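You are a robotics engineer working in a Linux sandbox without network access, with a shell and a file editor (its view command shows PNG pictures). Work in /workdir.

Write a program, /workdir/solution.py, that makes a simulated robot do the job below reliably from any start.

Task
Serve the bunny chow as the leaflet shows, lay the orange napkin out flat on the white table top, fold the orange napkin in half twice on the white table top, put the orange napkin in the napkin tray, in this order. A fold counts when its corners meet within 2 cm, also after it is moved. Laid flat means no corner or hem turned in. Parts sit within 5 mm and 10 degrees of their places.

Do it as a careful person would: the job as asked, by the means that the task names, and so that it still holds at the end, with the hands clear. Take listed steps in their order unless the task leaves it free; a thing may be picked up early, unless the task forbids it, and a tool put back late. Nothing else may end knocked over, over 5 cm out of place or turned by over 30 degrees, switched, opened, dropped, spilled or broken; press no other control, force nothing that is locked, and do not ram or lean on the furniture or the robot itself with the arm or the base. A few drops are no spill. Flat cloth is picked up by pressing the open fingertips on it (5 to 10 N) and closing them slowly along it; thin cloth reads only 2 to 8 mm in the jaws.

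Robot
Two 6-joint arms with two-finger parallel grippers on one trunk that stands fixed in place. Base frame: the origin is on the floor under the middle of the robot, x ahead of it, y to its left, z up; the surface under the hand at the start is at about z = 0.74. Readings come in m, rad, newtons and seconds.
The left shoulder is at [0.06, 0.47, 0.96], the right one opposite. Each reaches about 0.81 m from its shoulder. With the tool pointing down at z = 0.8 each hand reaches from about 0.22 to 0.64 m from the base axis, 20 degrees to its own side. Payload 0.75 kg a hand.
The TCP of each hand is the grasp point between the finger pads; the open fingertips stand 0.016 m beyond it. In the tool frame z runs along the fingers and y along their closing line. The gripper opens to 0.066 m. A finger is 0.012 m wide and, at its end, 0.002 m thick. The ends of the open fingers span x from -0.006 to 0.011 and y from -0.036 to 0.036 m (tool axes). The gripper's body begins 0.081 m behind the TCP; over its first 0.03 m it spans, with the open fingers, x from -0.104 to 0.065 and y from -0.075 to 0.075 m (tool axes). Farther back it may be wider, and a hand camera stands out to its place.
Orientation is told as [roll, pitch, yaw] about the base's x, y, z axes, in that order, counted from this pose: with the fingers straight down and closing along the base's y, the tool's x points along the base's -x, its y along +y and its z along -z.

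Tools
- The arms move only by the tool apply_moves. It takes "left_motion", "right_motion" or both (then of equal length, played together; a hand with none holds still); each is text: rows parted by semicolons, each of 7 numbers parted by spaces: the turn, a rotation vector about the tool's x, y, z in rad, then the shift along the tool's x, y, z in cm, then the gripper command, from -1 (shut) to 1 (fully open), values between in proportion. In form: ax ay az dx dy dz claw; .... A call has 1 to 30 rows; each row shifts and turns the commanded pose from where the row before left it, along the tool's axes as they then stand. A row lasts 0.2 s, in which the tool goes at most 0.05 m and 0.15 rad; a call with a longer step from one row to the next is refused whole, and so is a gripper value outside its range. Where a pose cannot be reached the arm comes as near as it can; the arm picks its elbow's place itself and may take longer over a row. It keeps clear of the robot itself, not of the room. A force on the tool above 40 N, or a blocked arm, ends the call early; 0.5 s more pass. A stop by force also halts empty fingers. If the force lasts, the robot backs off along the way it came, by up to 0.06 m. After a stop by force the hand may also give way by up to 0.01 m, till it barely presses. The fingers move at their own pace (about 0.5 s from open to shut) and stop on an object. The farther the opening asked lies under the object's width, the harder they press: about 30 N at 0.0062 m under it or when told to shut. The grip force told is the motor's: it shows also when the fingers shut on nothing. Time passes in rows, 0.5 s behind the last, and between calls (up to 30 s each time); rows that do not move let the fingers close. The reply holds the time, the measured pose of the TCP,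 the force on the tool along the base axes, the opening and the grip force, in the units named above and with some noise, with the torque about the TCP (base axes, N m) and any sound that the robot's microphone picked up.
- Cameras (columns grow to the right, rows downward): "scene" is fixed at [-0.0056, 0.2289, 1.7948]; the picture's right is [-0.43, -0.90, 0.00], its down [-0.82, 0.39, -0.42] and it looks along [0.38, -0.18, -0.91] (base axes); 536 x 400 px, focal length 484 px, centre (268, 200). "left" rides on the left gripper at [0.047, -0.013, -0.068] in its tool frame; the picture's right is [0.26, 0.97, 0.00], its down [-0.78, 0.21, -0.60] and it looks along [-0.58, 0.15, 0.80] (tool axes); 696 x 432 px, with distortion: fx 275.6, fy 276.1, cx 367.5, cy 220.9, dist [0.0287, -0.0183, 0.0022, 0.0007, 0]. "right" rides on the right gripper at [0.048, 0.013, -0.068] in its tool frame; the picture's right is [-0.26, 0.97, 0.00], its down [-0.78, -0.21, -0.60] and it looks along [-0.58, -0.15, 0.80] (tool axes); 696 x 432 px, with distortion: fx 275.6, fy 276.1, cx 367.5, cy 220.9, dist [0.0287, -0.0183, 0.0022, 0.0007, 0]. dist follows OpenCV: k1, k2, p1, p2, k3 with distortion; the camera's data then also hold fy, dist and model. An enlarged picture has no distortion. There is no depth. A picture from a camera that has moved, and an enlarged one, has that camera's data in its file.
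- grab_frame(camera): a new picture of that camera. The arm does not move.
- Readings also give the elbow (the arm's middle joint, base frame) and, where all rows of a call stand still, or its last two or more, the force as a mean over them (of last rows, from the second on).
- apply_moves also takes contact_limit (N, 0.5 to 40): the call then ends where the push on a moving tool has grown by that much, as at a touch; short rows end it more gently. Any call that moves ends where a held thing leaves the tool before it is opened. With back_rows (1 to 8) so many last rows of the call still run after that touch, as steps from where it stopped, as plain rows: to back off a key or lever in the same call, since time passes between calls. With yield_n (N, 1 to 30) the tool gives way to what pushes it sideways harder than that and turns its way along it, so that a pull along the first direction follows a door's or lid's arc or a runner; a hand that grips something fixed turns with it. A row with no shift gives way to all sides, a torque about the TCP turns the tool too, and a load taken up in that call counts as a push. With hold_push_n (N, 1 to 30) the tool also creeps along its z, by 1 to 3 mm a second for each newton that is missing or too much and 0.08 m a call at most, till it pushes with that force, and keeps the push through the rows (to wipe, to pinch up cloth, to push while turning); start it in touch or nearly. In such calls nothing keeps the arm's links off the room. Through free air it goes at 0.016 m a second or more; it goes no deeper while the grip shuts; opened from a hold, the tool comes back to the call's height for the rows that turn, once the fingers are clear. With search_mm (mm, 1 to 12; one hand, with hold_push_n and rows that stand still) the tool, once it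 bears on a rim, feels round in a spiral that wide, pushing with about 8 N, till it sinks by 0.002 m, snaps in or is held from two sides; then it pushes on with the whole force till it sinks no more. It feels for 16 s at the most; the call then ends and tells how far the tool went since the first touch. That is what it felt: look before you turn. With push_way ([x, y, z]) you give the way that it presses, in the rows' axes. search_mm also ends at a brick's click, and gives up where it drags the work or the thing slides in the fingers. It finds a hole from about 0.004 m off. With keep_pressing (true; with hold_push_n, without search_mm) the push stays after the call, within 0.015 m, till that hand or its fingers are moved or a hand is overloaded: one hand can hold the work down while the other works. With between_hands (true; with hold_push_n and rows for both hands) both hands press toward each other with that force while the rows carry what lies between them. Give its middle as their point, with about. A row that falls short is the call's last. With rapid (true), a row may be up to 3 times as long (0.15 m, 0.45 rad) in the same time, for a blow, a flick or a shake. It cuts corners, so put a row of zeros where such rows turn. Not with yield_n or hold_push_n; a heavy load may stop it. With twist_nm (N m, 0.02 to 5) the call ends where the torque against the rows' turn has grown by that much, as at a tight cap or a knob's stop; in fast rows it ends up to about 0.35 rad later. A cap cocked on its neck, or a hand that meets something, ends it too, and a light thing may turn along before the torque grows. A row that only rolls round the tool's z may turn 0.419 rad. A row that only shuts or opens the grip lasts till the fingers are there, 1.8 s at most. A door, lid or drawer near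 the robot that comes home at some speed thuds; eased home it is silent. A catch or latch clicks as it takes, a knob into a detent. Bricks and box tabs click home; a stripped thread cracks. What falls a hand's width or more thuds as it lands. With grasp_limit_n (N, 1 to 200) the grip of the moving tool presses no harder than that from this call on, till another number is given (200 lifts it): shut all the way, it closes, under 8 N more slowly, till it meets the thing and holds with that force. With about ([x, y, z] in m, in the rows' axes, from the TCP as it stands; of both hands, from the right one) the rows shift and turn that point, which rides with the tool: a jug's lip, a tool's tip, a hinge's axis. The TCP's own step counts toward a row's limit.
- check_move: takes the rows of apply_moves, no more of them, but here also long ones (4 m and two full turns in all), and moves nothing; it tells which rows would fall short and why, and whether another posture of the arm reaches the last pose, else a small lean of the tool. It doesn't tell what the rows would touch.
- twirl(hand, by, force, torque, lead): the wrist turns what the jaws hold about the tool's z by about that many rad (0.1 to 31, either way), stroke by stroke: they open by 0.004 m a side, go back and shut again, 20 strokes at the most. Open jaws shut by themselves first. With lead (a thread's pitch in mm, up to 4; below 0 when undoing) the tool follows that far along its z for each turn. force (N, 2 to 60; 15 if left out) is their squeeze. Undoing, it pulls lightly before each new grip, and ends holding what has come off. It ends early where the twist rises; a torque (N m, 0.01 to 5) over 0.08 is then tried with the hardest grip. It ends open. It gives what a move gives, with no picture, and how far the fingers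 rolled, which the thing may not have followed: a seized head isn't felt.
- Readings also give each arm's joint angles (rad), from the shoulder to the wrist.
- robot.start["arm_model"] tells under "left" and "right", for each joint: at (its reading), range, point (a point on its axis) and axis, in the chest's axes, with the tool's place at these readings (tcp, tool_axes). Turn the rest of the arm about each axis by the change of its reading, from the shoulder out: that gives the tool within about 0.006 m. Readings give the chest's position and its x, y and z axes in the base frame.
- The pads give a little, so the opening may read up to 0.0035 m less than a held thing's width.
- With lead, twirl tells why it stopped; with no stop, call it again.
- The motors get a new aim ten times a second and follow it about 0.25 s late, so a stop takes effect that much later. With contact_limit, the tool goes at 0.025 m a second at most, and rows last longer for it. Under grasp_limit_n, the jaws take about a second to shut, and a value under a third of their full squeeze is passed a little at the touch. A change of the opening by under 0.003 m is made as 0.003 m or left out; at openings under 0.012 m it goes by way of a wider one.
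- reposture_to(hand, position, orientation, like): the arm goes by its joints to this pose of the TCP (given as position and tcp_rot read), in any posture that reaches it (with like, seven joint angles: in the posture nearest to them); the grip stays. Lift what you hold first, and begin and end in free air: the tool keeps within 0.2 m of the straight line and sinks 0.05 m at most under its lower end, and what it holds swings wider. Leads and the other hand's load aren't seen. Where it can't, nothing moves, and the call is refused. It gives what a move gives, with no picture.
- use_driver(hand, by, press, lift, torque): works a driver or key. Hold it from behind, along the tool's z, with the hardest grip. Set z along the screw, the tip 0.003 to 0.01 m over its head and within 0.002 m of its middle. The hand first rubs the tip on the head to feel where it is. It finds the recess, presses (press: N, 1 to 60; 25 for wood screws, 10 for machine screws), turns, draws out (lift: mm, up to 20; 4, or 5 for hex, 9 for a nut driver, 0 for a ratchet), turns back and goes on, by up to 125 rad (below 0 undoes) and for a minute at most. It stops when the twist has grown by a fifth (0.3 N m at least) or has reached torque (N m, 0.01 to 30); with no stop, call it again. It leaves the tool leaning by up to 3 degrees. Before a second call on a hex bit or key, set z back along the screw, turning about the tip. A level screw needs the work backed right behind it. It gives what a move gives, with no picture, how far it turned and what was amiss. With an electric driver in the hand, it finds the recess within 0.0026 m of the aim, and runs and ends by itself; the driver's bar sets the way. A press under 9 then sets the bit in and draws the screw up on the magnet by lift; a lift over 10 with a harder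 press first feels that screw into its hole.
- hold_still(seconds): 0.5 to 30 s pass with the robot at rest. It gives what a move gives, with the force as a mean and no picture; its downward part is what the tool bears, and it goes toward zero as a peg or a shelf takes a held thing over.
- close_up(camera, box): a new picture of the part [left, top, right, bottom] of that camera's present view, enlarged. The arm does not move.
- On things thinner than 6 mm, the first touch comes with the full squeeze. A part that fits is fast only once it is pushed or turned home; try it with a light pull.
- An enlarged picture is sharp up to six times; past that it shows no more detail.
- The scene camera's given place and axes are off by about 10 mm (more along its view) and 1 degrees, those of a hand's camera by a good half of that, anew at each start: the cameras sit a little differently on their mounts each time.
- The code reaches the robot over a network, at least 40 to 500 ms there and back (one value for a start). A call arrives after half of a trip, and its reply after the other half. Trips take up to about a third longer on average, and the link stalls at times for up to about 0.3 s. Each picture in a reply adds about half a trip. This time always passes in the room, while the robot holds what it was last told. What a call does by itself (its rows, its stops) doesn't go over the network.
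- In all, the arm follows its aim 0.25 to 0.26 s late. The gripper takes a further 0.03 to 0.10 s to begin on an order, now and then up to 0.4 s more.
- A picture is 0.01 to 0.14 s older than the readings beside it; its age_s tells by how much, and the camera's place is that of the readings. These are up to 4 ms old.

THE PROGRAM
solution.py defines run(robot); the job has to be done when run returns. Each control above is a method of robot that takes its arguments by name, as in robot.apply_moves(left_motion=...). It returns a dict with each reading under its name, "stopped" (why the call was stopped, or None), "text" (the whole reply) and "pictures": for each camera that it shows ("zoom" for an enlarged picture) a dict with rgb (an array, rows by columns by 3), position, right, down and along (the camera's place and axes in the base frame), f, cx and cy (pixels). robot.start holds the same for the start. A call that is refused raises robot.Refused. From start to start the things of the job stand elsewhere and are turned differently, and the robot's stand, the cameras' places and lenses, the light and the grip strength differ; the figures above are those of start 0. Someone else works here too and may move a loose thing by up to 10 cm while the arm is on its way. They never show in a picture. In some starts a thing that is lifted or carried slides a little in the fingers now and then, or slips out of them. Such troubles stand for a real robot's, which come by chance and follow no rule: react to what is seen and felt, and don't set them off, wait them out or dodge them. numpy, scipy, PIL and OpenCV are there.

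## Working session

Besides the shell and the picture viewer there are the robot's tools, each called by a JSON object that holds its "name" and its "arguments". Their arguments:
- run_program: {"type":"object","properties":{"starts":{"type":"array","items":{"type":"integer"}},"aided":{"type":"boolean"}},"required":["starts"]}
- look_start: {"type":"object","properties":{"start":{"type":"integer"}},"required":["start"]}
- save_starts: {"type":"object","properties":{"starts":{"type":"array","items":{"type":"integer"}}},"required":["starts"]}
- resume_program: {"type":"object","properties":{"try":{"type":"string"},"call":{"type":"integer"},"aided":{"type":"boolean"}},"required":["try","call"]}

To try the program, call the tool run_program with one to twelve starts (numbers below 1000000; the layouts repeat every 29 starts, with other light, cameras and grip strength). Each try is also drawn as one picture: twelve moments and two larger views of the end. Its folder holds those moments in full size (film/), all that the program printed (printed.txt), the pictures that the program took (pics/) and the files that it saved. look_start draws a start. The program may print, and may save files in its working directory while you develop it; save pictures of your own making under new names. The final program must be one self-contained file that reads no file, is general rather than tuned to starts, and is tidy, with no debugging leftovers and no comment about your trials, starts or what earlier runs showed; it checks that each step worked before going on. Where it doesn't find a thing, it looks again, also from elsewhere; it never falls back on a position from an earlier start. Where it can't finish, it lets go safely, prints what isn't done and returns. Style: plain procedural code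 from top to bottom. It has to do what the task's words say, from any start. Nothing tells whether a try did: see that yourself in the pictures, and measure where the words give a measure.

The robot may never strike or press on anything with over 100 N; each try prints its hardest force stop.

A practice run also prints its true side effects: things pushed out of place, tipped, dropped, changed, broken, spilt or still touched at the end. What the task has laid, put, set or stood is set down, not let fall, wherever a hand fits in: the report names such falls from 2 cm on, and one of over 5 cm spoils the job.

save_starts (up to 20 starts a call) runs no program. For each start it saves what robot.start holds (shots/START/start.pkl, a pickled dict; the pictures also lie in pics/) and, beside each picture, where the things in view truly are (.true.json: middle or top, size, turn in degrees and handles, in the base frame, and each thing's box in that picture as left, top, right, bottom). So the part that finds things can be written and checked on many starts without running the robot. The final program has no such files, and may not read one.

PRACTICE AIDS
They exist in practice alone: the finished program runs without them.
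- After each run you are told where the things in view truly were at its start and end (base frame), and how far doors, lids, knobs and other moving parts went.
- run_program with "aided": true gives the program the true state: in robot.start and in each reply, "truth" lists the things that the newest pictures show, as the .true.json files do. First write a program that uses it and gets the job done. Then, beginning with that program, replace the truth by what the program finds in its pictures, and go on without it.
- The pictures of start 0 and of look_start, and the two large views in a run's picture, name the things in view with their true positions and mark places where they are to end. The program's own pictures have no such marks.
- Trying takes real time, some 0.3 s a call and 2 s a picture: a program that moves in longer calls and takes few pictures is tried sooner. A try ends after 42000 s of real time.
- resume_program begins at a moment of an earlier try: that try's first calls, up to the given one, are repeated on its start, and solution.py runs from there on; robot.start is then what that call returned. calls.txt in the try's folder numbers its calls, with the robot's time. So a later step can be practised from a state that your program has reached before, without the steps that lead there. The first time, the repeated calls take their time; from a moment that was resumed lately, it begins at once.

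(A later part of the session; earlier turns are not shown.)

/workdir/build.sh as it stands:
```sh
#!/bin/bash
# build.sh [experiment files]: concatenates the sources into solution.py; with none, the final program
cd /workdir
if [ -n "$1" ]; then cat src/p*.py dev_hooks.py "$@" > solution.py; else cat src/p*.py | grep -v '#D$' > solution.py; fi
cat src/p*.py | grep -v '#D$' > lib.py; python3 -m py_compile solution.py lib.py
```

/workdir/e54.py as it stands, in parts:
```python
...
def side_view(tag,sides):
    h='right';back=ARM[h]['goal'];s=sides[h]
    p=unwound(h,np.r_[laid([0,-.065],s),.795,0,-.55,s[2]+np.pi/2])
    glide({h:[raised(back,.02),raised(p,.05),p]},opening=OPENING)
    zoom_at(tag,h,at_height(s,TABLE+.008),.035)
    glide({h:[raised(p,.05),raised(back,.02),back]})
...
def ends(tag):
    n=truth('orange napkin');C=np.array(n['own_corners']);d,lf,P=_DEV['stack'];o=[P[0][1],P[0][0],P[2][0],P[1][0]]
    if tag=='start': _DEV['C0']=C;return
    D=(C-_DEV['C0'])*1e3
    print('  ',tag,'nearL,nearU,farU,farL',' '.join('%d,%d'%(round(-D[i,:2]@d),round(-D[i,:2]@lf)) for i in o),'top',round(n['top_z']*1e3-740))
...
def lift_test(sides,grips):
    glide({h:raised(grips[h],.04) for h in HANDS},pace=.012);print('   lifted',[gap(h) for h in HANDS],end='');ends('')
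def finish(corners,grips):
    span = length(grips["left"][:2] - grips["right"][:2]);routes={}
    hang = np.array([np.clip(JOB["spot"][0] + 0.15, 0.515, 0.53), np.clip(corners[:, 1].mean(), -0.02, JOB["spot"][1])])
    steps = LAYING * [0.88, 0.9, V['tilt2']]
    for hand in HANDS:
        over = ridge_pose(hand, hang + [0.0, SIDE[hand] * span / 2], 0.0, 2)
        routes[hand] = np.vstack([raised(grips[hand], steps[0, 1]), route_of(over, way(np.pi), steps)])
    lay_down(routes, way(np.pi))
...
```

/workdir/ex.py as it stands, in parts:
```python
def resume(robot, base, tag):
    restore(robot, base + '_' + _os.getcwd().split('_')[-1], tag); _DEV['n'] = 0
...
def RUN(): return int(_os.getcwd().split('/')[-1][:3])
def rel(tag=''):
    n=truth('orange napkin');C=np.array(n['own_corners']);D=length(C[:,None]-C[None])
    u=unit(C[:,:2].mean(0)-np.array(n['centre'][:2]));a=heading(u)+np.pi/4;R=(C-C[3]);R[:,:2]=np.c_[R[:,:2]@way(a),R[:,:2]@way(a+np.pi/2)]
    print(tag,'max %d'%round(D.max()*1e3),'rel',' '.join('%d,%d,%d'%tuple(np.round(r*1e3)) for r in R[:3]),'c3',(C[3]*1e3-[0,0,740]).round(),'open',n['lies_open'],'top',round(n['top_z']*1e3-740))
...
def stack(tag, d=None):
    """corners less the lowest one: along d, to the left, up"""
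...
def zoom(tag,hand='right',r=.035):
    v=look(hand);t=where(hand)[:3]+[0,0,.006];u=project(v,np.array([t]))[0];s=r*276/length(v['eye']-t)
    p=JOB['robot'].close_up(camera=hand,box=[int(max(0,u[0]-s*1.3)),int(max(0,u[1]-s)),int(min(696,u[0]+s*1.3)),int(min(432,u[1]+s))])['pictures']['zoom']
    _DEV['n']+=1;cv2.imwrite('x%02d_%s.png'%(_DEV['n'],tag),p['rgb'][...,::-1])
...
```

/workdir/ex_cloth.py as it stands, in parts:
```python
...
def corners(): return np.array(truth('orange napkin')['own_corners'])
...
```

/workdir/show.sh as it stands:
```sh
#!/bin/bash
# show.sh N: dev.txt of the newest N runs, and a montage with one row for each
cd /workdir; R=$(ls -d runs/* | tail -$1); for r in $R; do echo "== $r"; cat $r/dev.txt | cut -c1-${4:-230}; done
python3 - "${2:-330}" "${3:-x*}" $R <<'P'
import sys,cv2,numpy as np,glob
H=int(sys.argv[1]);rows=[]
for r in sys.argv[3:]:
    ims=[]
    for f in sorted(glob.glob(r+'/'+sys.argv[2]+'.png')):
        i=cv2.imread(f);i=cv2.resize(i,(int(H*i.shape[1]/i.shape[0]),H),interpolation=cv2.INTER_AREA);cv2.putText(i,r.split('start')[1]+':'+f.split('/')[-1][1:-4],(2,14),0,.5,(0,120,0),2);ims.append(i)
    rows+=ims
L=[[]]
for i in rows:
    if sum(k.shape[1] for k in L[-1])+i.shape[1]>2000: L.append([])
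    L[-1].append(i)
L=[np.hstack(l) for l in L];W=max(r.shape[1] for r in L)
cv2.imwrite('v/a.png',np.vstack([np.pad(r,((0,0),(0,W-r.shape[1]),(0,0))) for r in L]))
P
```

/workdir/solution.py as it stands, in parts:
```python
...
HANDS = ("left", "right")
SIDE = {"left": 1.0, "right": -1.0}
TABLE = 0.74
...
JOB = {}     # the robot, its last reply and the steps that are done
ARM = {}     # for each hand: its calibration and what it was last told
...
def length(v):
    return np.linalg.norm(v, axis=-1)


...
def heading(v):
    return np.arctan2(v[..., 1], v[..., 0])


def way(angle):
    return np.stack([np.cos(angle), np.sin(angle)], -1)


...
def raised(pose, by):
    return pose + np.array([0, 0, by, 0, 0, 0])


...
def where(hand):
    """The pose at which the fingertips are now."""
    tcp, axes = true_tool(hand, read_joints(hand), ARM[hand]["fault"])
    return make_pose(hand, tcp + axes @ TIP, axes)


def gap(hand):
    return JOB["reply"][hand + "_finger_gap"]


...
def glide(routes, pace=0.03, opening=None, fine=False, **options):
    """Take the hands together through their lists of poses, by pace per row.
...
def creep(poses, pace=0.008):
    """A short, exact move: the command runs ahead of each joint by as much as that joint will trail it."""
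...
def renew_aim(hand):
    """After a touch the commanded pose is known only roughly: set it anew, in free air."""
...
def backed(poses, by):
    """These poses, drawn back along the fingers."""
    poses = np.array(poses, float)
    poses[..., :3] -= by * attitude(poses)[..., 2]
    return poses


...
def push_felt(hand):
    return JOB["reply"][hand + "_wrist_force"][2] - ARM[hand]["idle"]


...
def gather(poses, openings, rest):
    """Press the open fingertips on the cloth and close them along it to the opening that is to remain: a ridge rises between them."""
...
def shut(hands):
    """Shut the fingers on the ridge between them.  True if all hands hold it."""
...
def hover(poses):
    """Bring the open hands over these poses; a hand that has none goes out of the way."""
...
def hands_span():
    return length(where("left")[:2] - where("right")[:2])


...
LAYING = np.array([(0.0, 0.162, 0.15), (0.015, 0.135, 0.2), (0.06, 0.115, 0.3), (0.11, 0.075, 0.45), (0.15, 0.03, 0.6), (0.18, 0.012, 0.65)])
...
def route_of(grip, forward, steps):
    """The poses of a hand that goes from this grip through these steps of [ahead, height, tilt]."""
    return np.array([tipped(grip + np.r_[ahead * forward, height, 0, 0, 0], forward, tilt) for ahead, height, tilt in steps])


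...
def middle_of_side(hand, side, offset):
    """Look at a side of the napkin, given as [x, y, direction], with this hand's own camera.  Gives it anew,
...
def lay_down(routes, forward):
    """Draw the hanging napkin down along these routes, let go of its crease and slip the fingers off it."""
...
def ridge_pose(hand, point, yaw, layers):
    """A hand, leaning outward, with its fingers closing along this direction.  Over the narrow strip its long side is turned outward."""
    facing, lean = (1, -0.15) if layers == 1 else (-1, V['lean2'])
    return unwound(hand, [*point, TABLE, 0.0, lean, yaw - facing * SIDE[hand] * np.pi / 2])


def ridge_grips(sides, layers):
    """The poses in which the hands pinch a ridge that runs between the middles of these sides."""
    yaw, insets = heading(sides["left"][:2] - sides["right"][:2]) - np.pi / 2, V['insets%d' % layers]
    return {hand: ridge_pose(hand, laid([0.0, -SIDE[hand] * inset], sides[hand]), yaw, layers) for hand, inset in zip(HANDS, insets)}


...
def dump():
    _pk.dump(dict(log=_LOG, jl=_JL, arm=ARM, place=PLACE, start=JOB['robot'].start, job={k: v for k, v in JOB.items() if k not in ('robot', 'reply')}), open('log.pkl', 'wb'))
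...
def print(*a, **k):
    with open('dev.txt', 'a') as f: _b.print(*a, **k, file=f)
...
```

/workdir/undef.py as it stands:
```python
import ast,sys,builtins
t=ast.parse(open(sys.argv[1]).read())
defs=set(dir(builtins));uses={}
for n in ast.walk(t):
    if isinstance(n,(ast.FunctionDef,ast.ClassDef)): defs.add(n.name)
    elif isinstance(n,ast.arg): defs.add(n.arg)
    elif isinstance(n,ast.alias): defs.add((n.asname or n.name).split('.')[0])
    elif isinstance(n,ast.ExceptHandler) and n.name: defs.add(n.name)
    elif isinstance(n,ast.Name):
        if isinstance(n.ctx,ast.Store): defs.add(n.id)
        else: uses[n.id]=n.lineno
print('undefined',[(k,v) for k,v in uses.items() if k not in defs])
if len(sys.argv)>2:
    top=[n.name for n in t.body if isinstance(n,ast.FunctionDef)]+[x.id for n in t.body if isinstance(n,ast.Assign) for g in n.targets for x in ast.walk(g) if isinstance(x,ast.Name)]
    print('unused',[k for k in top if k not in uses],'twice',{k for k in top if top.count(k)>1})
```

{"name": "resume_program", "arguments": {"try": "152_start42", "call": 375, "aided": true}}

```text
start 42: the program ran to its end; ended at 734 s after 45 calls; force stops 0; side effects: none; picture: runs/155_start42/film.png
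truly, at the start (base frame, m): serving board middle [0.319, -0.219, 0.748], turned -88.0 degrees; curry-filled loaf middle [0.512, -0.316, 0.77], turned -111.0 degrees; bread plug middle [0.318, -0.527, 0.752], turned -5.0 degrees; sambal spoon middle [0.523, -0.102, 0.746], turned -70.0 degrees; carrot sambal dish middle [0.562, -0.445, 0.756], turned 80.0 degrees; chutney dish middle [0.366, -0.397, 0.756], turned -163.0 degrees; raita dish middle [0.291, -0.387, 0.756], turned 123.0 degrees; orange napkin middle [0.392, 0.056, 0.756], its own corners [[0.351, 0.074, 0.74], [0.337, 0.007, 0.755], [0.47, -0.067, 0.741], [0.454, 0.163, 0.743]], 35% lying open; white table top top [0.506, -0.01, 0.74], turned -90.0 degrees; tray top [0.331, 0.303, 0.745], turned -92.0 degrees; napkin tray middle [0.331, 0.303, 0.754], turned -92.0 degrees; leaflet middle [0.692, -0.094, 0.873], turned -95.0 degrees
truly, at the end (base frame, m): serving board middle [0.319, -0.302, 0.748], turned -87.0 degrees; curry-filled loaf middle [0.316, -0.239, 0.779], turned 93.0 degrees; bread plug middle [0.316, -0.241, 0.812], turned 93.0 degrees; sambal spoon middle [0.267, -0.347, 0.755], turned -86.0 degrees; carrot sambal dish middle [0.369, -0.311, 0.765], turned -10.0 degrees; chutney dish middle [0.373, -0.375, 0.765], turned 138.0 degrees; raita dish middle [0.317, -0.346, 0.765], turned 50.0 degrees; orange napkin middle [0.432, -0.011, 0.746], its own corners [[0.51, -0.074, 0.741], [0.511, -0.069, 0.741], [0.489, -0.088, 0.741], [0.495, -0.084, 0.746]], 26% lying open; white table top top [0.506, -0.01, 0.74], turned -90.0 degrees; tray top [0.331, 0.303, 0.745], turned -92.0 degrees; napkin tray middle [0.331, 0.303, 0.754], turned -92.0 degrees; leaflet middle [0.692, -0.094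, 0.873], turned -95.0 degrees
```

```bash
cd /workdir && ./show.sh 2 450
```

```text
== runs/154_start42
FOLD 2 1>2: -1,-1,-1 0>2: -296,3,-1 3>2: -294,4,1 | z 2 top 7 max 296
   middle left ahead 0 taken 2 hem 2 score 0.52
   middle right ahead 1 taken 2 hem 5 score 0.64
   touch [ 0 -1  1] 8N 60 [1 0 3] 7N 60 loose [36, 34]   gathered nearL,nearU,farU,farL 14,0 15,-1 -10,0 -10,0 top 25
   free nearL,nearU,farU,farL 12,-1 12,-2 -14,-1 -14,0 top 25
   skim [0.3 0.  0.9] [-0.8 -0.4  1.5]   near nearL,nearU,farU,farL 25,3 18,7 -25,-13 -18,-10 top 31
 gap [(0.0086, 32), (0.0028, 8)] 0 [2, 4]
   clamped nearL,nearU,farU,farL 29,2 18,8 -34,-16 -19,-10 top 32
   lifted [0.0086, 0.0028]    nearL,nearU,farU,farL 26,0 14,6 -46,-14 -31,-6 top 52
   hang 1>2: -20,-10,-18 0>2: -26,-8,-17 3>2: -22,1,0 | z 19 top 164 max 32
   low [2, 3] [0.0084, 0.0028] 1>2: -27,-21,0 0>2: -26,-3,0 3>2: -7,8,0 | z 1 top 30 max 36
   off 1>2: -26,-22,0 0>2: -26,-3,0 3>2: -10,9,0 | z 1 top 19 max 36
F2 max 36 rel 16,13,0 17,32,0 -10,9,0 c3 [492. -83.   1.] open 0.28 top 19
== runs/155_start42
FOLD 2 1>2: -1,-1,-1 0>2: -296,3,-1 3>2: -294,4,1 | z 2 top 7 max 296
   middle left ahead 0 taken 2 hem 2 score 0.52
   middle right ahead 1 taken 2 hem 5 score 0.65
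   touch [ 0 -1  2] 6N 60 loose [34]   gathered nearL,nearU,farU,farL 2,10 1,9 0,7 0,8 top 18
   touch [ 2 -1  3] 9N 60 loose [36]   gathered nearL,nearU,farU,farL 17,1 17,-1 -11,-2 -11,-2 top 24
   free nearL,nearU,farU,farL 14,-1 13,-3 -15,-3 -15,-2 top 27
   skim [-0.5 -0.   3.7] [-0.8 -0.8  2.5]   near nearL,nearU,farU,farL 26,-8 18,-4 -21,-8 -15,-3 top 31
 gap [(0.0034, 9), (0.0022, 33)] 0 [3, 5]
   clamped nearL,nearU,farU,farL 35,-14 18,-5 -27,-7 -16,-1 top 32
   lifted [0.0034, 0.0022]    nearL,nearU,farU,farL 29,-15 11,-5 -42,-11 -29,-3 top 48
   hang 1>2: -4,-8,-18 0>2: -30,-17,-18 3>2: -41,-7,1 | z 20 top 162 max 42
   low [2, 4] [0.004, 0.0024] 1>2: -22,-19,0 0>2: -21,-15,0 3>2: -5,-4,5 | z 1 top 29 max 29
   off 1>2: -22,-19,0 0>2: -21,-14,0 3>2: -6,-4,5 | z 1 top 26 max 29
F2 max 29 rel 15,10,-5 16,15,-5 -6,-4,-5 c3 [495. -84.   6.] open 0.26 top 26
```

View /workdir/v/a.png

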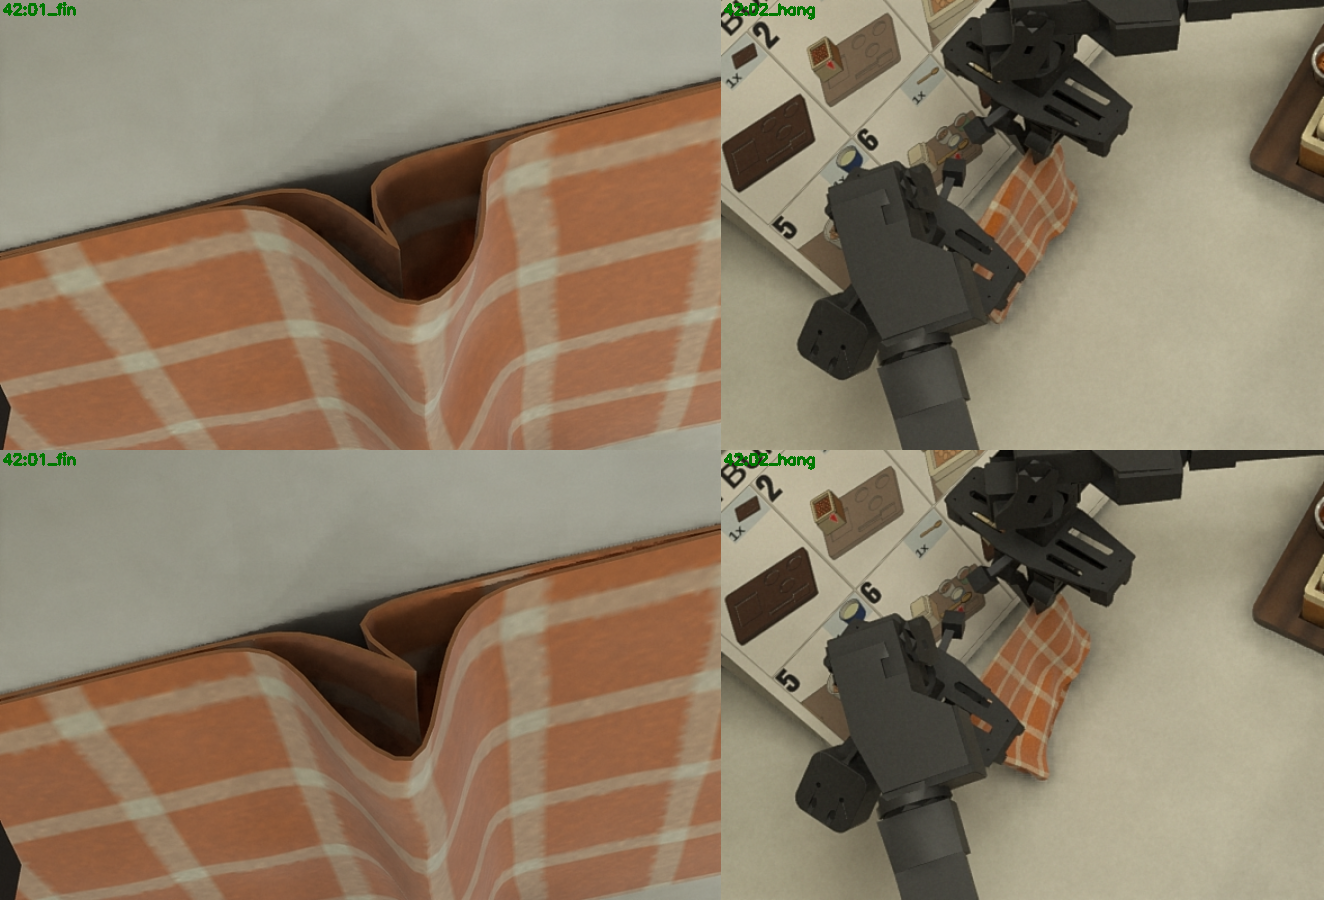

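```bash
cd /workdir && cat > e55.py <<'E'
def trial(sides,span,rest,span2,view=True):
    hover(ridge_grips(sides,2));ends('start')
    sides={h:middle_of_side(h,sides[h],JOB['offsets'][1]) for h in HANDS}
    grips=ridge_grips(sides,2)
    gather(grips,dict.fromkeys(HANDS,span),rest);ends('gathered')
    glide({h:raised(grips[h],.035) for h in HANDS},pace=.015)
    for h in HANDS: renew_aim(h)
    ends('free')
    if view:
        glide({h:raised(backed(grips[h],.06),.025) for h in HANDS},pace=.015)
        side_view('fin',sides)
    gather(grips,dict.fromkeys(HANDS,span2),.013);ends('gathered')
    shut(HANDS);ends('clamped');zoom('clamp','right',.04)
    return sides,grips
def run(robot):
    resume(robot,'152','turned');corners=JOB['Q']
    try:
        sides = {hand: np.r_[(near + far) / 2, heading(far - near)] for hand, (near, far) in zip(HANDS, corners[[[1, 0], [2, 3]], :2])}
        stack('FOLD 2', -way(sides['left'][2]))
        sides,grips=trial(sides,*[(.06,.048,.038),(.06,.052,.042)][RUN()%2])
        lift_test(sides,grips);finish(corners,grips);rel('F2')
    finally: dump()
E
./build.sh ex.py e54.py e55.py && python3 undef.py solution.py; echo built
```

```text
undefined []
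built
```

{"name": "resume_program", "arguments": {"try": "152_start42", "call": 375, "aided": true}}

```text
start 42: the program ran to its end; ended at 720 s after 46 calls; force stops 0; side effects: none; picture: runs/156_start42/film.png
truly, at the start (base frame, m): serving board middle [0.319, -0.219, 0.748], turned -88.0 degrees; curry-filled loaf middle [0.512, -0.316, 0.77], turned -111.0 degrees; bread plug middle [0.318, -0.527, 0.752], turned -5.0 degrees; sambal spoon middle [0.523, -0.102, 0.746], turned -70.0 degrees; carrot sambal dish middle [0.562, -0.445, 0.756], turned 80.0 degrees; chutney dish middle [0.366, -0.397, 0.756], turned -163.0 degrees; raita dish middle [0.291, -0.387, 0.756], turned 123.0 degrees; orange napkin middle [0.392, 0.056, 0.756], its own corners [[0.351, 0.074, 0.74], [0.337, 0.007, 0.755], [0.47, -0.067, 0.741], [0.454, 0.163, 0.743]], 35% lying open; white table top top [0.506, -0.01, 0.74], turned -90.0 degrees; tray top [0.331, 0.303, 0.745], turned -92.0 degrees; napkin tray middle [0.331, 0.303, 0.754], turned -92.0 degrees; leaflet middle [0.692, -0.094, 0.873], turned -95.0 degrees
truly, at the end (base frame, m): serving board middle [0.319, -0.302, 0.748], turned -87.0 degrees; curry-filled loaf middle [0.316, -0.239, 0.779], turned 93.0 degrees; bread plug middle [0.316, -0.241, 0.812], turned 93.0 degrees; sambal spoon middle [0.267, -0.347, 0.755], turned -86.0 degrees; carrot sambal dish middle [0.369, -0.311, 0.765], turned -10.0 degrees; chutney dish middle [0.373, -0.375, 0.765], turned 138.0 degrees; raita dish middle [0.317, -0.346, 0.765], turned 50.0 degrees; orange napkin middle [0.432, -0.007, 0.747], its own corners [[0.499, -0.074, 0.741], [0.495, -0.088, 0.741], [0.488, -0.089, 0.741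], [0.489, -0.077, 0.749]], 24% lying open; white table top top [0.506, -0.01, 0.74], turned -90.0 degrees; tray top [0.331, 0.303, 0.745], turned -92.0 degrees; napkin tray middle [0.331, 0.303, 0.754], turned -92.0 degrees; leaflet middle [0.692, -0.094, 0.873], turned -95.0 degrees
```

{"name": "resume_program", "arguments": {"try": "152_start42", "call": 375, "aided": true}}

```text
start 42: the program ran to its end; ended at 727 s after 45 calls; force stops 0; side effects: none; picture: runs/157_start42/film.png
truly, at the start (base frame, m): serving board middle [0.319, -0.219, 0.748], turned -88.0 degrees; curry-filled loaf middle [0.512, -0.316, 0.77], turned -111.0 degrees; bread plug middle [0.318, -0.527, 0.752], turned -5.0 degrees; sambal spoon middle [0.523, -0.102, 0.746], turned -70.0 degrees; carrot sambal dish middle [0.562, -0.445, 0.756], turned 80.0 degrees; chutney dish middle [0.366, -0.397, 0.756], turned -163.0 degrees; raita dish middle [0.291, -0.387, 0.756], turned 123.0 degrees; orange napkin middle [0.392, 0.056, 0.756], its own corners [[0.351, 0.074, 0.74], [0.337, 0.007, 0.755], [0.47, -0.067, 0.741], [0.454, 0.163, 0.743]], 35% lying open; white table top top [0.506, -0.01, 0.74], turned -90.0 degrees; tray top [0.331, 0.303, 0.745], turned -92.0 degrees; napkin tray middle [0.331, 0.303, 0.754], turned -92.0 degrees; leaflet middle [0.692, -0.094, 0.873], turned -95.0 degrees
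truly, at the end (base frame, m): serving board middle [0.319, -0.302, 0.748], turned -87.0 degrees; curry-filled loaf middle [0.316, -0.239, 0.779], turned 93.0 degrees; bread plug middle [0.316, -0.241, 0.812], turned 93.0 degrees; sambal spoon middle [0.267, -0.347, 0.755], turned -86.0 degrees; carrot sambal dish middle [0.369, -0.311, 0.765], turned -10.0 degrees; chutney dish middle [0.373, -0.375, 0.765], turned 138.0 degrees; raita dish middle [0.317, -0.346, 0.765], turned 50.0 degrees; orange napkin middle [0.436, -0.002, 0.746], its own corners [[0.497, -0.069, 0.743], [0.495, -0.074, 0.741], [0.479, -0.076, 0.74], [0.506, -0.07, 0.754]], 26% lying open; white table top top [0.506, -0.01, 0.74], turned -90.0 degrees; tray top [0.331, 0.303, 0.745], turned -92.0 degrees; napkin tray middle [0.331, 0.303, 0.754], turned -92.0 degrees; leaflet middle [0.692, -0.094, 0.873], turned -95.0 degrees
```

```bash
cd /workdir && ./show.sh 2 380
```

```text
== runs/156_start42
FOLD 2 1>2: -1,-1,-1 0>2: -296,3,-1 3>2: -294,4,1 | z 2 top 7 max 296
   middle left ahead 0 taken 2 hem 2 score 0.52
   middle right ahead 1 taken 2 hem 5 score 0.65
   touch [ 0 -1  2] 6N 60 [1 1 3] 7N 60 loose [46, 48]   gathered nearL,nearU,farU,farL 9,-1 10,-1 -5,-2 -5,-1 top 16
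   free nearL,nearU,farU,farL -1,1 -1,0 -8,-1 -8,0 top 11
   touch [-1  0  1] 7N 38 [1 1 3] 7N 38 loose [13, 11]   gathered nearL,nearU,farU,farL 14,-6 12,-6 -20,2 -20,1 top 20
 gap [(0.0042, 6), (0.0022, 34)] 2 [2, 3]
   clamped nearL,nearU,farU,farL 20,-6 15,-7 -37,0 -21,5 top 18
   lifted [0.0016, 0.0022]    nearL,nearU,farU,farL 13,-9 8,-10 -48,-11 -30,-5 top 36
   hang 1>2: -6,-4,-7 0>2: -24,-21,-11 3>2: -24,-19,6 | z 13 top 151 max 34
   low [7, 5] [0.0016, 0.0022] 1>2: -8,-2,0 0>2: -8,-16,0 3>2: 6,-11,9 | z 1 top 28 max 19
   off 1>2: -7,-1,0 0>2: -11,-15,0 3>2: -1,-12,8 | z 1 top 24 max 19
F2 max 19 rel 10,4,-8 7,-10,-8 0,-12,-8 c3 [489. -77.   9.] open 0.24 top 24
== runs/157_start42
FOLD 2 1>2: -1,-1,-1 0>2: -296,3,-1 3>2: -294,4,1 | z 2 top 7 max 296
   middle left ahead 0 taken 2 hem 2 score 0.52
   middle right ahead 1 taken 2 hem 5 score 0.64
   touch [-1 -1  1] 7N 60 [1 0 3] 8N 60 loose [50, 50]   gathered nearL,nearU,farU,farL 7,-1 7,-2 -2,0 -1,1 top 13
   free nearL,nearU,farU,farL 0,-2 0,-3 -6,2 -6,2 top 7
   touch [0 0 2] 6N 42 [1 0 3] 7N 42 loose [13, 13]   gathered nearL,nearU,farU,farL 14,-1 14,-4 -18,-2 -20,-3 top 18
 gap [(0.0022, 32), (0.0048, 6)] 2 [1, 3]
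   clamped nearL,nearU,farU,farL 16,0 16,-2 -18,-1 -19,-2 top 18
   lifted [0.0022, 0.0028]    nearL,nearU,farU,farL 12,1 12,-1 -26,8 -27,7 top 36
   hang 1>2: 0,0,-3 0>2: -2,-6,-6 3>2: -50,-12,0 | z 7 top 149 max 52
   low [2, 5] [0.0022, 0.0028] 1>2: -13,-2,1 0>2: -16,-7,3 3>2: -24,-6,14 | z 0 top 21 max 28
   off 1>2: -16,-2,1 0>2: -18,-7,3 3>2: -27,-5,14 | z 0 top 20 max 31
F2 max 31 rel -9,0,-11 -11,-5,-13 -26,-8,-14 c3 [506. -70.  14.] open 0.26 top 20
```

View /workdir/v/a.png

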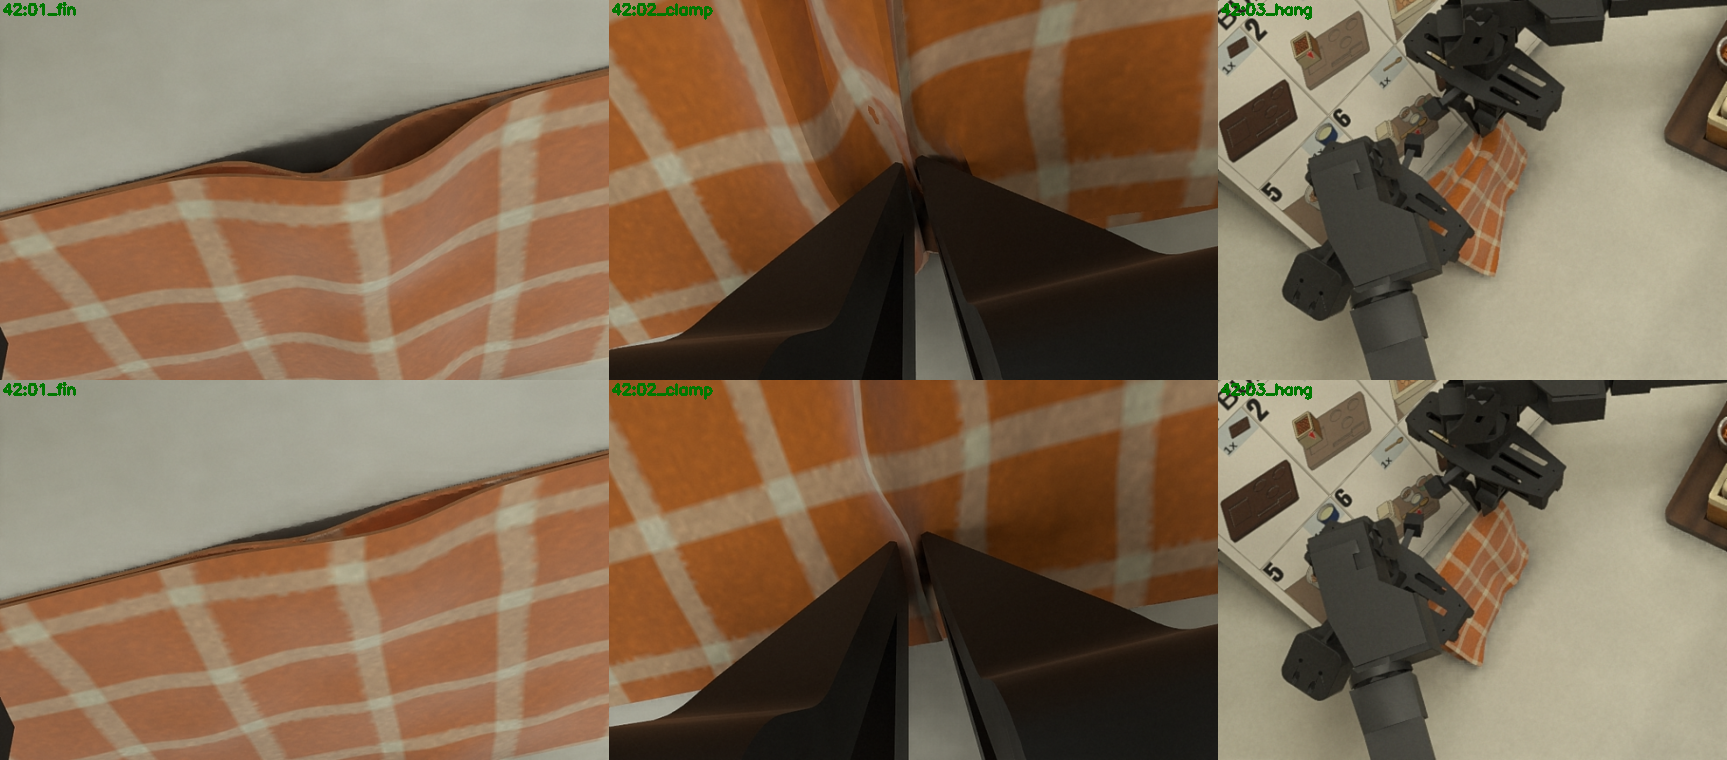

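```bash
cd /workdir && cat > e56.py <<'E'
P=dict(span=.06,rest=.05,span2=.041,rest2=.016,ease=.002)
def trial(sides):
    hover(ridge_grips(sides,2));ends('start')
    sides={h:middle_of_side(h,sides[h],JOB['offsets'][1]) for h in HANDS}
    grips=ridge_grips(sides,2)
    gather(grips,dict.fromkeys(HANDS,P['span']),P['rest']);ends('gathered')
    glide({h:raised(grips[h],.035) for h in HANDS},pace=.015)
    for h in HANDS: renew_aim(h)
    ends('free')
    gather(grips,dict.fromkeys(HANDS,P['span2']),P['rest2']);ends('gathered')
    if P['ease']:
        t={h:where(h) for h in HANDS}
        for h in HANDS: ARM[h]['lead']=np.zeros(6)
        creep({h:raised(t[h],P['ease']) for h in HANDS})
        print('   eased',*[(((where(h)-t[h])*1e3).round(1)[:3],round(push_felt(h))) for h in HANDS],end='')
    shut(HANDS);ends('clamped');zoom('clamp','right',.04)
    return sides,grips
def routes_for(corners,grips,scale,stretch,steps=LAYING):
    span = length(grips["left"][:2] - grips["right"][:2])+stretch;routes={}
    hang = np.array([np.clip(JOB["spot"][0] + 0.15, 0.515, 0.53), np.clip(corners[:, 1].mean(), -0.02, JOB["spot"][1])])
    steps = steps * scale
    for hand in HANDS:
        over = ridge_pose(hand, hang + [0.0, SIDE[hand] * span / 2], 0.0, 2)
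        routes[hand] = np.vstack([raised(np.r_[where(hand)[:2],grips[hand][2:]], steps[0, 1]), route_of(over, way(np.pi), steps)])
    return routes
def lay_test(routes,tag):
    glide({hand: route[:2] for hand, route in routes.items()}, pace=0.015)
    stack('   %s span %.0f hang'%(tag,hands_span()*1e3))
    glide({hand: route[2:4] for hand, route in routes.items()}, pace=0.015)
    glide({hand: route[4:] for hand, route in routes.items()}, pace=0.012)
    stack('      low %s %s' % ([round((where(h)[2] - TABLE) * 1e3) for h in routes], [gap(h) for h in routes]))
def run(robot):
    resume(robot,'152','turned');corners=JOB['Q']
    try:
        sides = {hand: np.r_[(near + far) / 2, heading(far - near)] for hand, (near, far) in zip(HANDS, corners[[[1, 0], [2, 3]], :2])}
        stack('FOLD 2', -way(sides['left'][2]))
        sides,grips=trial(sides);print('   span %.0f'%(hands_span()*1e3))
        for tag,scale,stretch in (('A',[1,1,1],0.),('B',[1,1,1],.005),('C',[1,1,.5],.005),('D',[1.15,1,1],.005)):
            lay_test(routes_for(corners,grips,scale,stretch),tag)
        lay_down(routes_for(corners,grips,[1,1,1],.005),way(np.pi));rel('F2')
    finally: dump()
E
./build.sh ex.py e54.py e56.py && python3 undef.py solution.py; echo built
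```

```text
undefined []
built
```

{"name": "resume_program", "arguments": {"try": "152_start42", "call": 375, "aided": true}}

```text
start 42: the program ran to its end; ended at 737 s after 47 calls; force stops 0; side effects: none; picture: runs/158_start42/film.png
truly, at the start (base frame, m): serving board middle [0.319, -0.219, 0.748], turned -88.0 degrees; curry-filled loaf middle [0.512, -0.316, 0.77], turned -111.0 degrees; bread plug middle [0.318, -0.527, 0.752], turned -5.0 degrees; sambal spoon middle [0.523, -0.102, 0.746], turned -70.0 degrees; carrot sambal dish middle [0.562, -0.445, 0.756], turned 80.0 degrees; chutney dish middle [0.366, -0.397, 0.756], turned -163.0 degrees; raita dish middle [0.291, -0.387, 0.756], turned 123.0 degrees; orange napkin middle [0.392, 0.056, 0.756], its own corners [[0.351, 0.074, 0.74], [0.337, 0.007, 0.755], [0.47, -0.067, 0.741], [0.454, 0.163, 0.743]], 35% lying open; white table top top [0.506, -0.01, 0.74], turned -90.0 degrees; tray top [0.331, 0.303, 0.745], turned -92.0 degrees; napkin tray middle [0.331, 0.303, 0.754], turned -92.0 degrees; leaflet middle [0.692, -0.094, 0.873], turned -95.0 degrees
truly, at the end (base frame, m): serving board middle [0.319, -0.302, 0.748], turned -87.0 degrees; curry-filled loaf middle [0.316, -0.239, 0.779], turned 93.0 degrees; bread plug middle [0.316, -0.241, 0.812], turned 93.0 degrees; carrot sambal dish middle [0.369, -0.311, 0.765], turned -10.0 degrees; chutney dish middle [0.373, -0.375, 0.765], turned 138.0 degrees; raita dish middle [0.317, -0.346, 0.765], turned 50.0 degrees; orange napkin middle [0.438, 0.01, 0.744], its own corners [[0.505, -0.042, 0.746], [0.505, -0.08, 0.741], [0.496, -0.08, 0.744], [0.507, -0.041, 0.748]], 29% lying open;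 white table top top [0.506, -0.01, 0.74], turned -90.0 degrees; tray top [0.331, 0.303, 0.745], turned -92.0 degrees; napkin tray middle [0.331, 0.303, 0.754], turned -92.0 degrees; leaflet middle [0.692, -0.094, 0.873], turned -95.0 degrees
```

{"name": "resume_program", "arguments": {"try": "152_start46", "call": 417, "aided": true}}

```text
start 46: the program ran to its end; ended at 881 s after 48 calls; force stops 0; side effects: bc napkin is still touched; picture: runs/159_start46/film.png
truly, at the start (base frame, m): serving board middle [0.361, -0.017, 0.748], turned 90.0 degrees; curry-filled loaf middle [0.445, -0.208, 0.77], turned 52.0 degrees; bread plug middle [0.318, -0.29, 0.752], turned -1.0 degrees; sambal spoon middle [0.532, -0.007, 0.746], turned 149.0 degrees; carrot sambal dish middle [0.295, -0.205, 0.756], turned 80.0 degrees; chutney dish middle [0.512, -0.327, 0.756], turned -153.0 degrees; raita dish middle [0.363, -0.391, 0.756], turned -60.0 degrees; orange napkin middle [0.511, 0.235, 0.759], its own corners [[0.482, 0.253, 0.741], [0.525, 0.139, 0.752], [0.536, 0.112, 0.741], [0.575, 0.315, 0.741]], 28% lying open; white table top top [0.556, 0.09, 0.74], turned -90.0 degrees; tray top [0.432, 0.474, 0.745], turned -102.0 degrees; napkin tray middle [0.432, 0.474, 0.754], turned -102.0 degrees
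truly, at the end (base frame, m): serving board middle [0.361, -0.275, 0.748], turned 91.0 degrees; curry-filled loaf middle [0.361, -0.338, 0.779], turned 91.0 degrees; sambal spoon middle [0.417, -0.233, 0.755], turned 91.0 degrees; carrot sambal dish middle [0.311, -0.263, 0.765], turned -146.0 degrees; chutney dish middle [0.311, -0.199, 0.765], turned -31.0 degrees; raita dish middle [0.364, -0.23, 0.765], turned 21.0 degrees; orange napkin middle [0.441, 0.021, 0.75], its own corners [[0.511, -0.032, 0.741], [0.509, -0.055, 0.741], [0.496, -0.061, 0.741], [0.514, -0.033, 0.742]], 24% lying open; white table top top [0.556, 0.09, 0.74], turned -90.0 degrees; tray top [0.432, 0.474, 0.745], turned -102.0 degrees; leaflet middle [0.734, -0.087, 0.873], turned -95.0 degrees; napkin tray middle [0.432, 0.474, 0.754], turned -102.0 degrees
```

{"name": "resume_program", "arguments": {"try": "152_start47", "call": 378, "aided": true}}

```text
start 47: the program ran to its end; ended at 651 s after 44 calls; force stops 0; side effects: none; picture: runs/160_start47/film.png
truly, at the start (base frame, m): serving board middle [0.306, -0.125, 0.748], turned -90.0 degrees; curry-filled loaf middle [0.442, -0.175, 0.77], turned 12.0 degrees; bread plug middle [0.345, -0.348, 0.752], turned 112.0 degrees; sambal spoon middle [0.429, 0.043, 0.746], turned 166.0 degrees; carrot sambal dish middle [0.554, -0.131, 0.756], turned 107.0 degrees; chutney dish middle [0.519, -0.326, 0.756], turned -150.0 degrees; raita dish middle [0.436, -0.08, 0.756], turned -36.0 degrees; orange napkin middle [0.399, 0.205, 0.76], its own corners [[0.387, 0.225, 0.741], [0.353, 0.15, 0.753], [0.387, 0.083, 0.744], [0.484, 0.277, 0.741]], 28% lying open; white table top top [0.506, 0.09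, 0.74], turned -90.0 degrees; tray top [0.313, 0.453, 0.745], turned -93.0 degrees; leaflet middle [0.717, -0.097, 0.873], turned -91.0 degrees; napkin tray middle [0.313, 0.453, 0.754], turned -93.0 degrees
truly, at the end (base frame, m): serving board middle [0.314, -0.279, 0.748], turned -88.0 degrees; curry-filled loaf middle [0.311, -0.216, 0.779], turned -88.0 degrees; carrot sambal dish middle [0.363, -0.289, 0.765], turned 38.0 degrees; chutney dish middle [0.365, -0.353, 0.765], turned 136.0 degrees; raita dish middle [0.311, -0.323, 0.765], turned 12.0 degrees; orange napkin middle [0.439, -0.006, 0.743], its own corners [[0.515, -0.07, 0.743], [0.512, -0.073, 0.741], [0.501, -0.076, 0.742], [0.513, -0.069, 0.747]], 27% lying open; white table top top [0.506, 0.09, 0.74], turned -90.0 degrees; tray top [0.313, 0.453, 0.745], turned -93.0 degrees; leaflet middle [0.717, -0.097, 0.873], turned -91.0 degrees; napkin tray middle [0.313, 0.453, 0.754], turned -93.0 degrees
```

```bash
cd /workdir && ./show.sh 3 380
```

```text
== runs/158_start42
FOLD 2 1>2: -1,-1,-1 0>2: -296,3,-1 3>2: -294,4,1 | z 2 top 7 max 296
   middle left ahead 0 taken 2 hem 2 score 0.52
   middle right ahead 1 taken 2 hem 5 score 0.65
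   touch [0 0 1] 7N 60 [0 0 2] 7N 60 loose [50, 50]   gathered nearL,nearU,farU,farL 7,-1 7,-1 -4,1 -4,1 top 15
   free nearL,nearU,farU,farL 2,-1 2,-2 -6,1 -6,1 top 11
   touch [0 0 1] 8N 41 [0 0 3] 7N 41 loose [15, 15]   gathered nearL,nearU,farU,farL 15,1 14,-1 -15,3 -13,5 top 18
   eased (array([-0.3,  0.4,  0.5]), -4) (array([-0.9, -0.3,  0.1]), 0) gap [(0.0036, 13), (0.0022, 33)] 0 [3, 3]
   clamped nearL,nearU,farU,farL 16,1 15,-1 -17,15 -16,14 top 18
   span 105
   A span 105 hang 1>2: -5,-2,-3 0>2: -31,-40,4 3>2: -32,-44,4 | z 26 top 167 max 55
   [405] stop:  [('left ', '(row 10: joint 6 at its end (1 is at the shoulder); short by 0.013 m and '), ('right', '(row 10: joint 6 at its end (1 is at the shoulder); short by 0.013 m and ')]
      low [39, 42] [0.0036, 0.0022] 1>2: -12,-4,-4 0>2: -16,-34,-1 3>2: -20,-37,-1 | z 5 top 55 max 42
   B span 106 hang 1>2: -24,6,1 0>2: -39,-33,12 3>2: -39,-35,11 | z 35 top 179 max 53
   [408] stop:  [('left ', '(row 10: joint 6 at its end (1 is at the shoulder); short by 0.013 m and '), ('right', '(row 10: joint 6 at its end (1 is at the shoulder); short by 0.014 m and ')]
      low [51, 55] [0.0034, 0.0022] 1>2: -12,-4,-4 0>2: -11,-42,1 3>2: -14,-43,2 | z 5 top 67 max 45
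   C span 99 hang 1>2: -15,5,2 0>2: -25,-37,8 3>2: -25,-39,6 | z 29 top 172 max 46
      low [9, 12] [0.0036, 0.0024] 1>2: -8,-2,-3 0>2: -8,-24,3 3>2: -12,-28,3 | z 4 top 24 max 30
   D span 107 hang 1>2: -11,5,-1 0>2: -29,-29,14 3>2: -30,-33,11 | z 32 top 179 max 46
   [414] stop:  [('left ', 'row 9: joint 6 at its end (1 is at the shoulder); short by 0.007 m and 0.'), ('right', 'row 9: joint 6 at its end (1 is at the shoulder); short by 0.007 m and 0.')]
      low [56, 55] [0.0034, 0.0022] 1>2: -9,-1,-3 0>2: -6,-38,2 3>2: -10,-40,3 | z 4 top 70 max 41
   hang 1>2: -23,4,1 0>2: -35,-31,13 3>2: -35,-34,11 | z 35 top 180 max 50
   [418] stop:  [('left ', '(row 10: joint 6 at its end (1 is at the shoulder); short by 0.013 m and '), ('right', '(row 10: joint 6 at its end (1 is at the shoulder); short by 0.014 m and ')]
   low [52, 53] [0.0034, 0.0022] 1>2: -9,-1,-3 0>2: -6,-38,2 3>2: -11,-40,3 | z 4 top 67 max 41
   [420] stop:  [('left ', 'row 2: joint 6 at its end (1 is at the shoulder); short by 0.015 m and 0.'), ('right', 'row 2: joint 6 at its end (1 is at the shoulder); short by 0.015 m and 0.')]
   off 1>2: -9,0,-3 0>2: -10,-38,2 3>2: -12,-39,4 | z 4 top 29 max 41
F2 max 41 rel -2,-1,-2 0,-39,-7 -9,-39,-4 c3 [507. -41.   8.] open 0.29 top 29
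== runs/159_start46
FOLD 2 1>2: -1,2,-1 0>2: -296,-6,-1 3>2: -294,-2,0 | z 2 top 8 max 296
   middle left ahead -1 taken 2 hem 3 score 0.58
   middle right ahead -1 taken 2 hem 2 score 0.63
   touch [ 0 -2  4] 8N 60 [1 0 2] 7N 60 loose [50, 50]   gathered nearL,nearU,farU,farL 6,0 6,1 -3,-1 -3,-1 top 15
   free nearL,nearU,farU,farL 1,-1 1,-1 -9,1 -9,1 top 15
   touch [ 1 -1  4] 10N 41 [0 0 2] 7N 41 loose [14, 16]   gathered nearL,nearU,farU,farL 12,0 12,-1 -20,0 -20,0 top 18
   eased (array([-2. ,  0.5,  0.1]), -4) (array([-0.7, -0.7,  0.7]), 0) gap [(0.0024, 33), (0.0031, 34)] 0 [5, 5]
   clamped nearL,nearU,farU,farL 13,4 13,3 -18,21 -19,18 top 20
   span 105
   A span 104 hang 1>2: 1,-1,-7 0>2: -9,-24,-2 3>2: -11,-25,-2 | z 19 top 165 max 28
   [448] stop:  [('left ', 'row 9: joint 6 at its end (1 is at the shoulder); short by 0.011 m and 0.')]
      low [46, 41] [0.0024, 0.0031] 1>2: -13,-4,0 0>2: -19,-20,2 3>2: -18,-18,2 | z 1 top 56 max 28
   [449] stop:  [('right', '(row 13: the arm is stretched; short by 0.01 m and 0.017 rad)')]
   B span 102 hang 1>2: 3,-4,-10 0>2: -8,-26,-5 3>2: -8,-25,-4 | z 35 top 183 max 27
   [451] stop:  [('left ', 'row 7: joint 6 at its end (1 is at the shoulder); short by 0.006 m and 0.')]
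      low [90, 66] [0.0029, 0.0031] 1>2: -14,-14,0 0>2: -14,-30,0 3>2: -18,-31,2 | z 1 top 103 max 36
   [452] stop:  [('right', 'row 9: the arm is stretched; short by 0.005 m and 0.017 rad)')]
   C span 109 hang 1>2: 4,-4,-12 0>2: 4,-23,-10 3>2: 3,-21,-8 | z 37 top 177 max 26
   [453] stop: row 4 (right hand): the arm was blocked; the commanded pose []
      low [19, 8] [0.0024, 0.0029] 1>2: -9,-12,0 0>2: -11,-19,0 3>2: -24,-25,0 | z 1 top 31 max 34
   D span 106 hang 1>2: 3,-5,-8 0>2: -8,-32,-3 3>2: -9,-30,-1 | z 31 top 177 max 33
   [457] stop:  [('left ', 'row 9: joint 6 at its end (1 is at the shoulder); short by 0.016 m and 0.'), ('right', 'row 9: joint 6 at its end (1 is at the shoulder); short by 0.01 m and 0.0')]
      low [60, 53] [0.0024, 0.0029] 1>2: -13,-7,0 0>2: -15,-27,0 3>2: -21,-26,0 | z 1 top 71 max 33
   hang 1>2: 2,-4,-9 0>2: -11,-31,-4 3>2: -11,-26,-2 | z 37 top 181 max 33
   [461] stop:  [('left ', 'row 9: joint 6 at its end (1 is at the shoulder); short by 0.009 m and 0.')]
   low [60, 55] [0.0024, 0.0029] 1>2: -13,-6,0 0>2: -16,-29,0 3>2: -18,-26,1 | z 1 top 70 max 33
   [463] stop:  [('left ', 'row 2: joint 6 at its end (1 is at the shoulder); short by 0.013 m and 0.')]
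   off 1>2: -13,-5,0 0>2: -17,-28,0 3>2: -20,-27,1 | z 1 top 57 max 33
F2 max 33 rel -3,1,-1 -5,-22,-1 -18,-28,-1 c3 [514. -33.   2.] open 0.24 top 57
== runs/160_start47
FOLD 2 1>2: -1,4,0 0>2: -291,0,0 3>2: -289,1,3 | z 1 top 8 max 291
   middle left ahead 2 taken 2 hem 4 score 0.54
   middle right ahead 1 taken 2 hem 3 score 0.61
   touch [ 1 -1  3] 6N 60 [1 1 3] 7N 60 loose [49, 50]   gathered nearL,nearU,farU,farL 6,0 6,1 -4,2 -3,3 top 16
   free nearL,nearU,farU,farL 1,0 1,1 -6,1 -5,1 top 11
   touch [1 0 3] 8N 41 [1 0 4] 8N 41 loose [15, 15]   gathered nearL,nearU,farU,farL 12,2 12,2 -16,1 -16,2 top 17
   eased (array([-1.4,  0.6, -0. ]), -2) (array([-0.7, -0. ,  0.1]), 1) gap [(0.0024, 33), (0.0029, 34)] 0 [3, 4]
   clamped nearL,nearU,farU,farL 14,1 14,1 -14,5 -13,5 top 16
   span 104
   A span 104 hang 1>2: -3,1,-6 0>2: -14,-3,-3 3>2: -15,-3,0 | z 21 top 165 max 16
   [405] stop:  [('left ', 'row 9: joint 6 at its end (1 is at the shoulder); short by 0.006 m and 0.'), ('right', 'row 9: joint 6 at its end (1 is at the shoulder); short by 0.008 m and 0.')]
      low [44, 44] [0.0024, 0.0029] 1>2: -13,-3,-1 0>2: -15,-4,1 3>2: -17,-6,5 | z 2 top 58 max 19
   B span 105 hang 1>2: -2,1,-6 0>2: -12,-4,-3 3>2: -13,-3,0 | z 35 top 178 max 14
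   [408] stop:  [('left ', 'row 9: joint 6 at its end (1 is at the shoulder); short by 0.006 m and 0.'), ('right', 'row 9: joint 6 at its end (1 is at the shoulder); short by 0.009 m and 0.')]
      low [58, 58] [0.0024, 0.0029] 1>2: -13,-2,-1 0>2: -15,-6,1 3>2: -17,-8,5 | z 2 top 71 max 20
   C span 105 hang 1>2: -1,2,-7 0>2: -12,-4,-5 3>2: -12,-3,-2 | z 34 top 177 max 14
      low [11, 13] [0.0024, 0.0031] 1>2: -10,-2,-1 0>2: -12,-5,1 3>2: -11,-8,5 | z 2 top 26 max 15
   D span 105 hang 1>2: -2,2,-5 0>2: -9,-4,-3 3>2: -10,-4,1 | z 35 top 179 max 12
   [414] stop:  [('left ', 'row 9: joint 6 at its end (1 is at the shoulder); short by 0.013 m and 0.'), ('right', 'row 9: joint 6 at its end (1 is at the shoulder); short by 0.016 m and 0.')]
      low [61, 63] [0.0024, 0.0029] 1>2: -12,-1,-1 0>2: -16,-4,1 3>2: -18,-7,5 | z 2 top 76 max 20
   hang 1>2: -2,3,-5 0>2: -9,-4,-4 3>2: -10,-3,0 | z 35 top 179 max 11
   [418] stop:  [('left ', 'row 9: joint 6 at its end (1 is at the shoulder); short by 0.007 m and 0.'), ('right', 'row 9: joint 6 at its end (1 is at the shoulder); short by 0.009 m and 0.')]
   low [57, 60] [0.0024, 0.0029] 1>2: -12,0,-1 0>2: -15,-4,1 3>2: -16,-5,5 | z 2 top 73 max 18
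   [420] stop:  [('left ', 'row 2: joint 6 at its end (1 is at the shoulder); short by 0.012 m and 0.'), ('right', 'row 2: joint 6 at its end (1 is at the shoulder); short by 0.014 m and 0.')]
   off 1>2: -11,-2,-1 0>2: -14,-5,1 3>2: -12,-6,5 | z 2 top 17 max 15
F2 max 15 rel 2,-1,-4 -1,-4,-6 -12,-7,-5 c3 [513. -69.   7.] open 0.27 top 17
```

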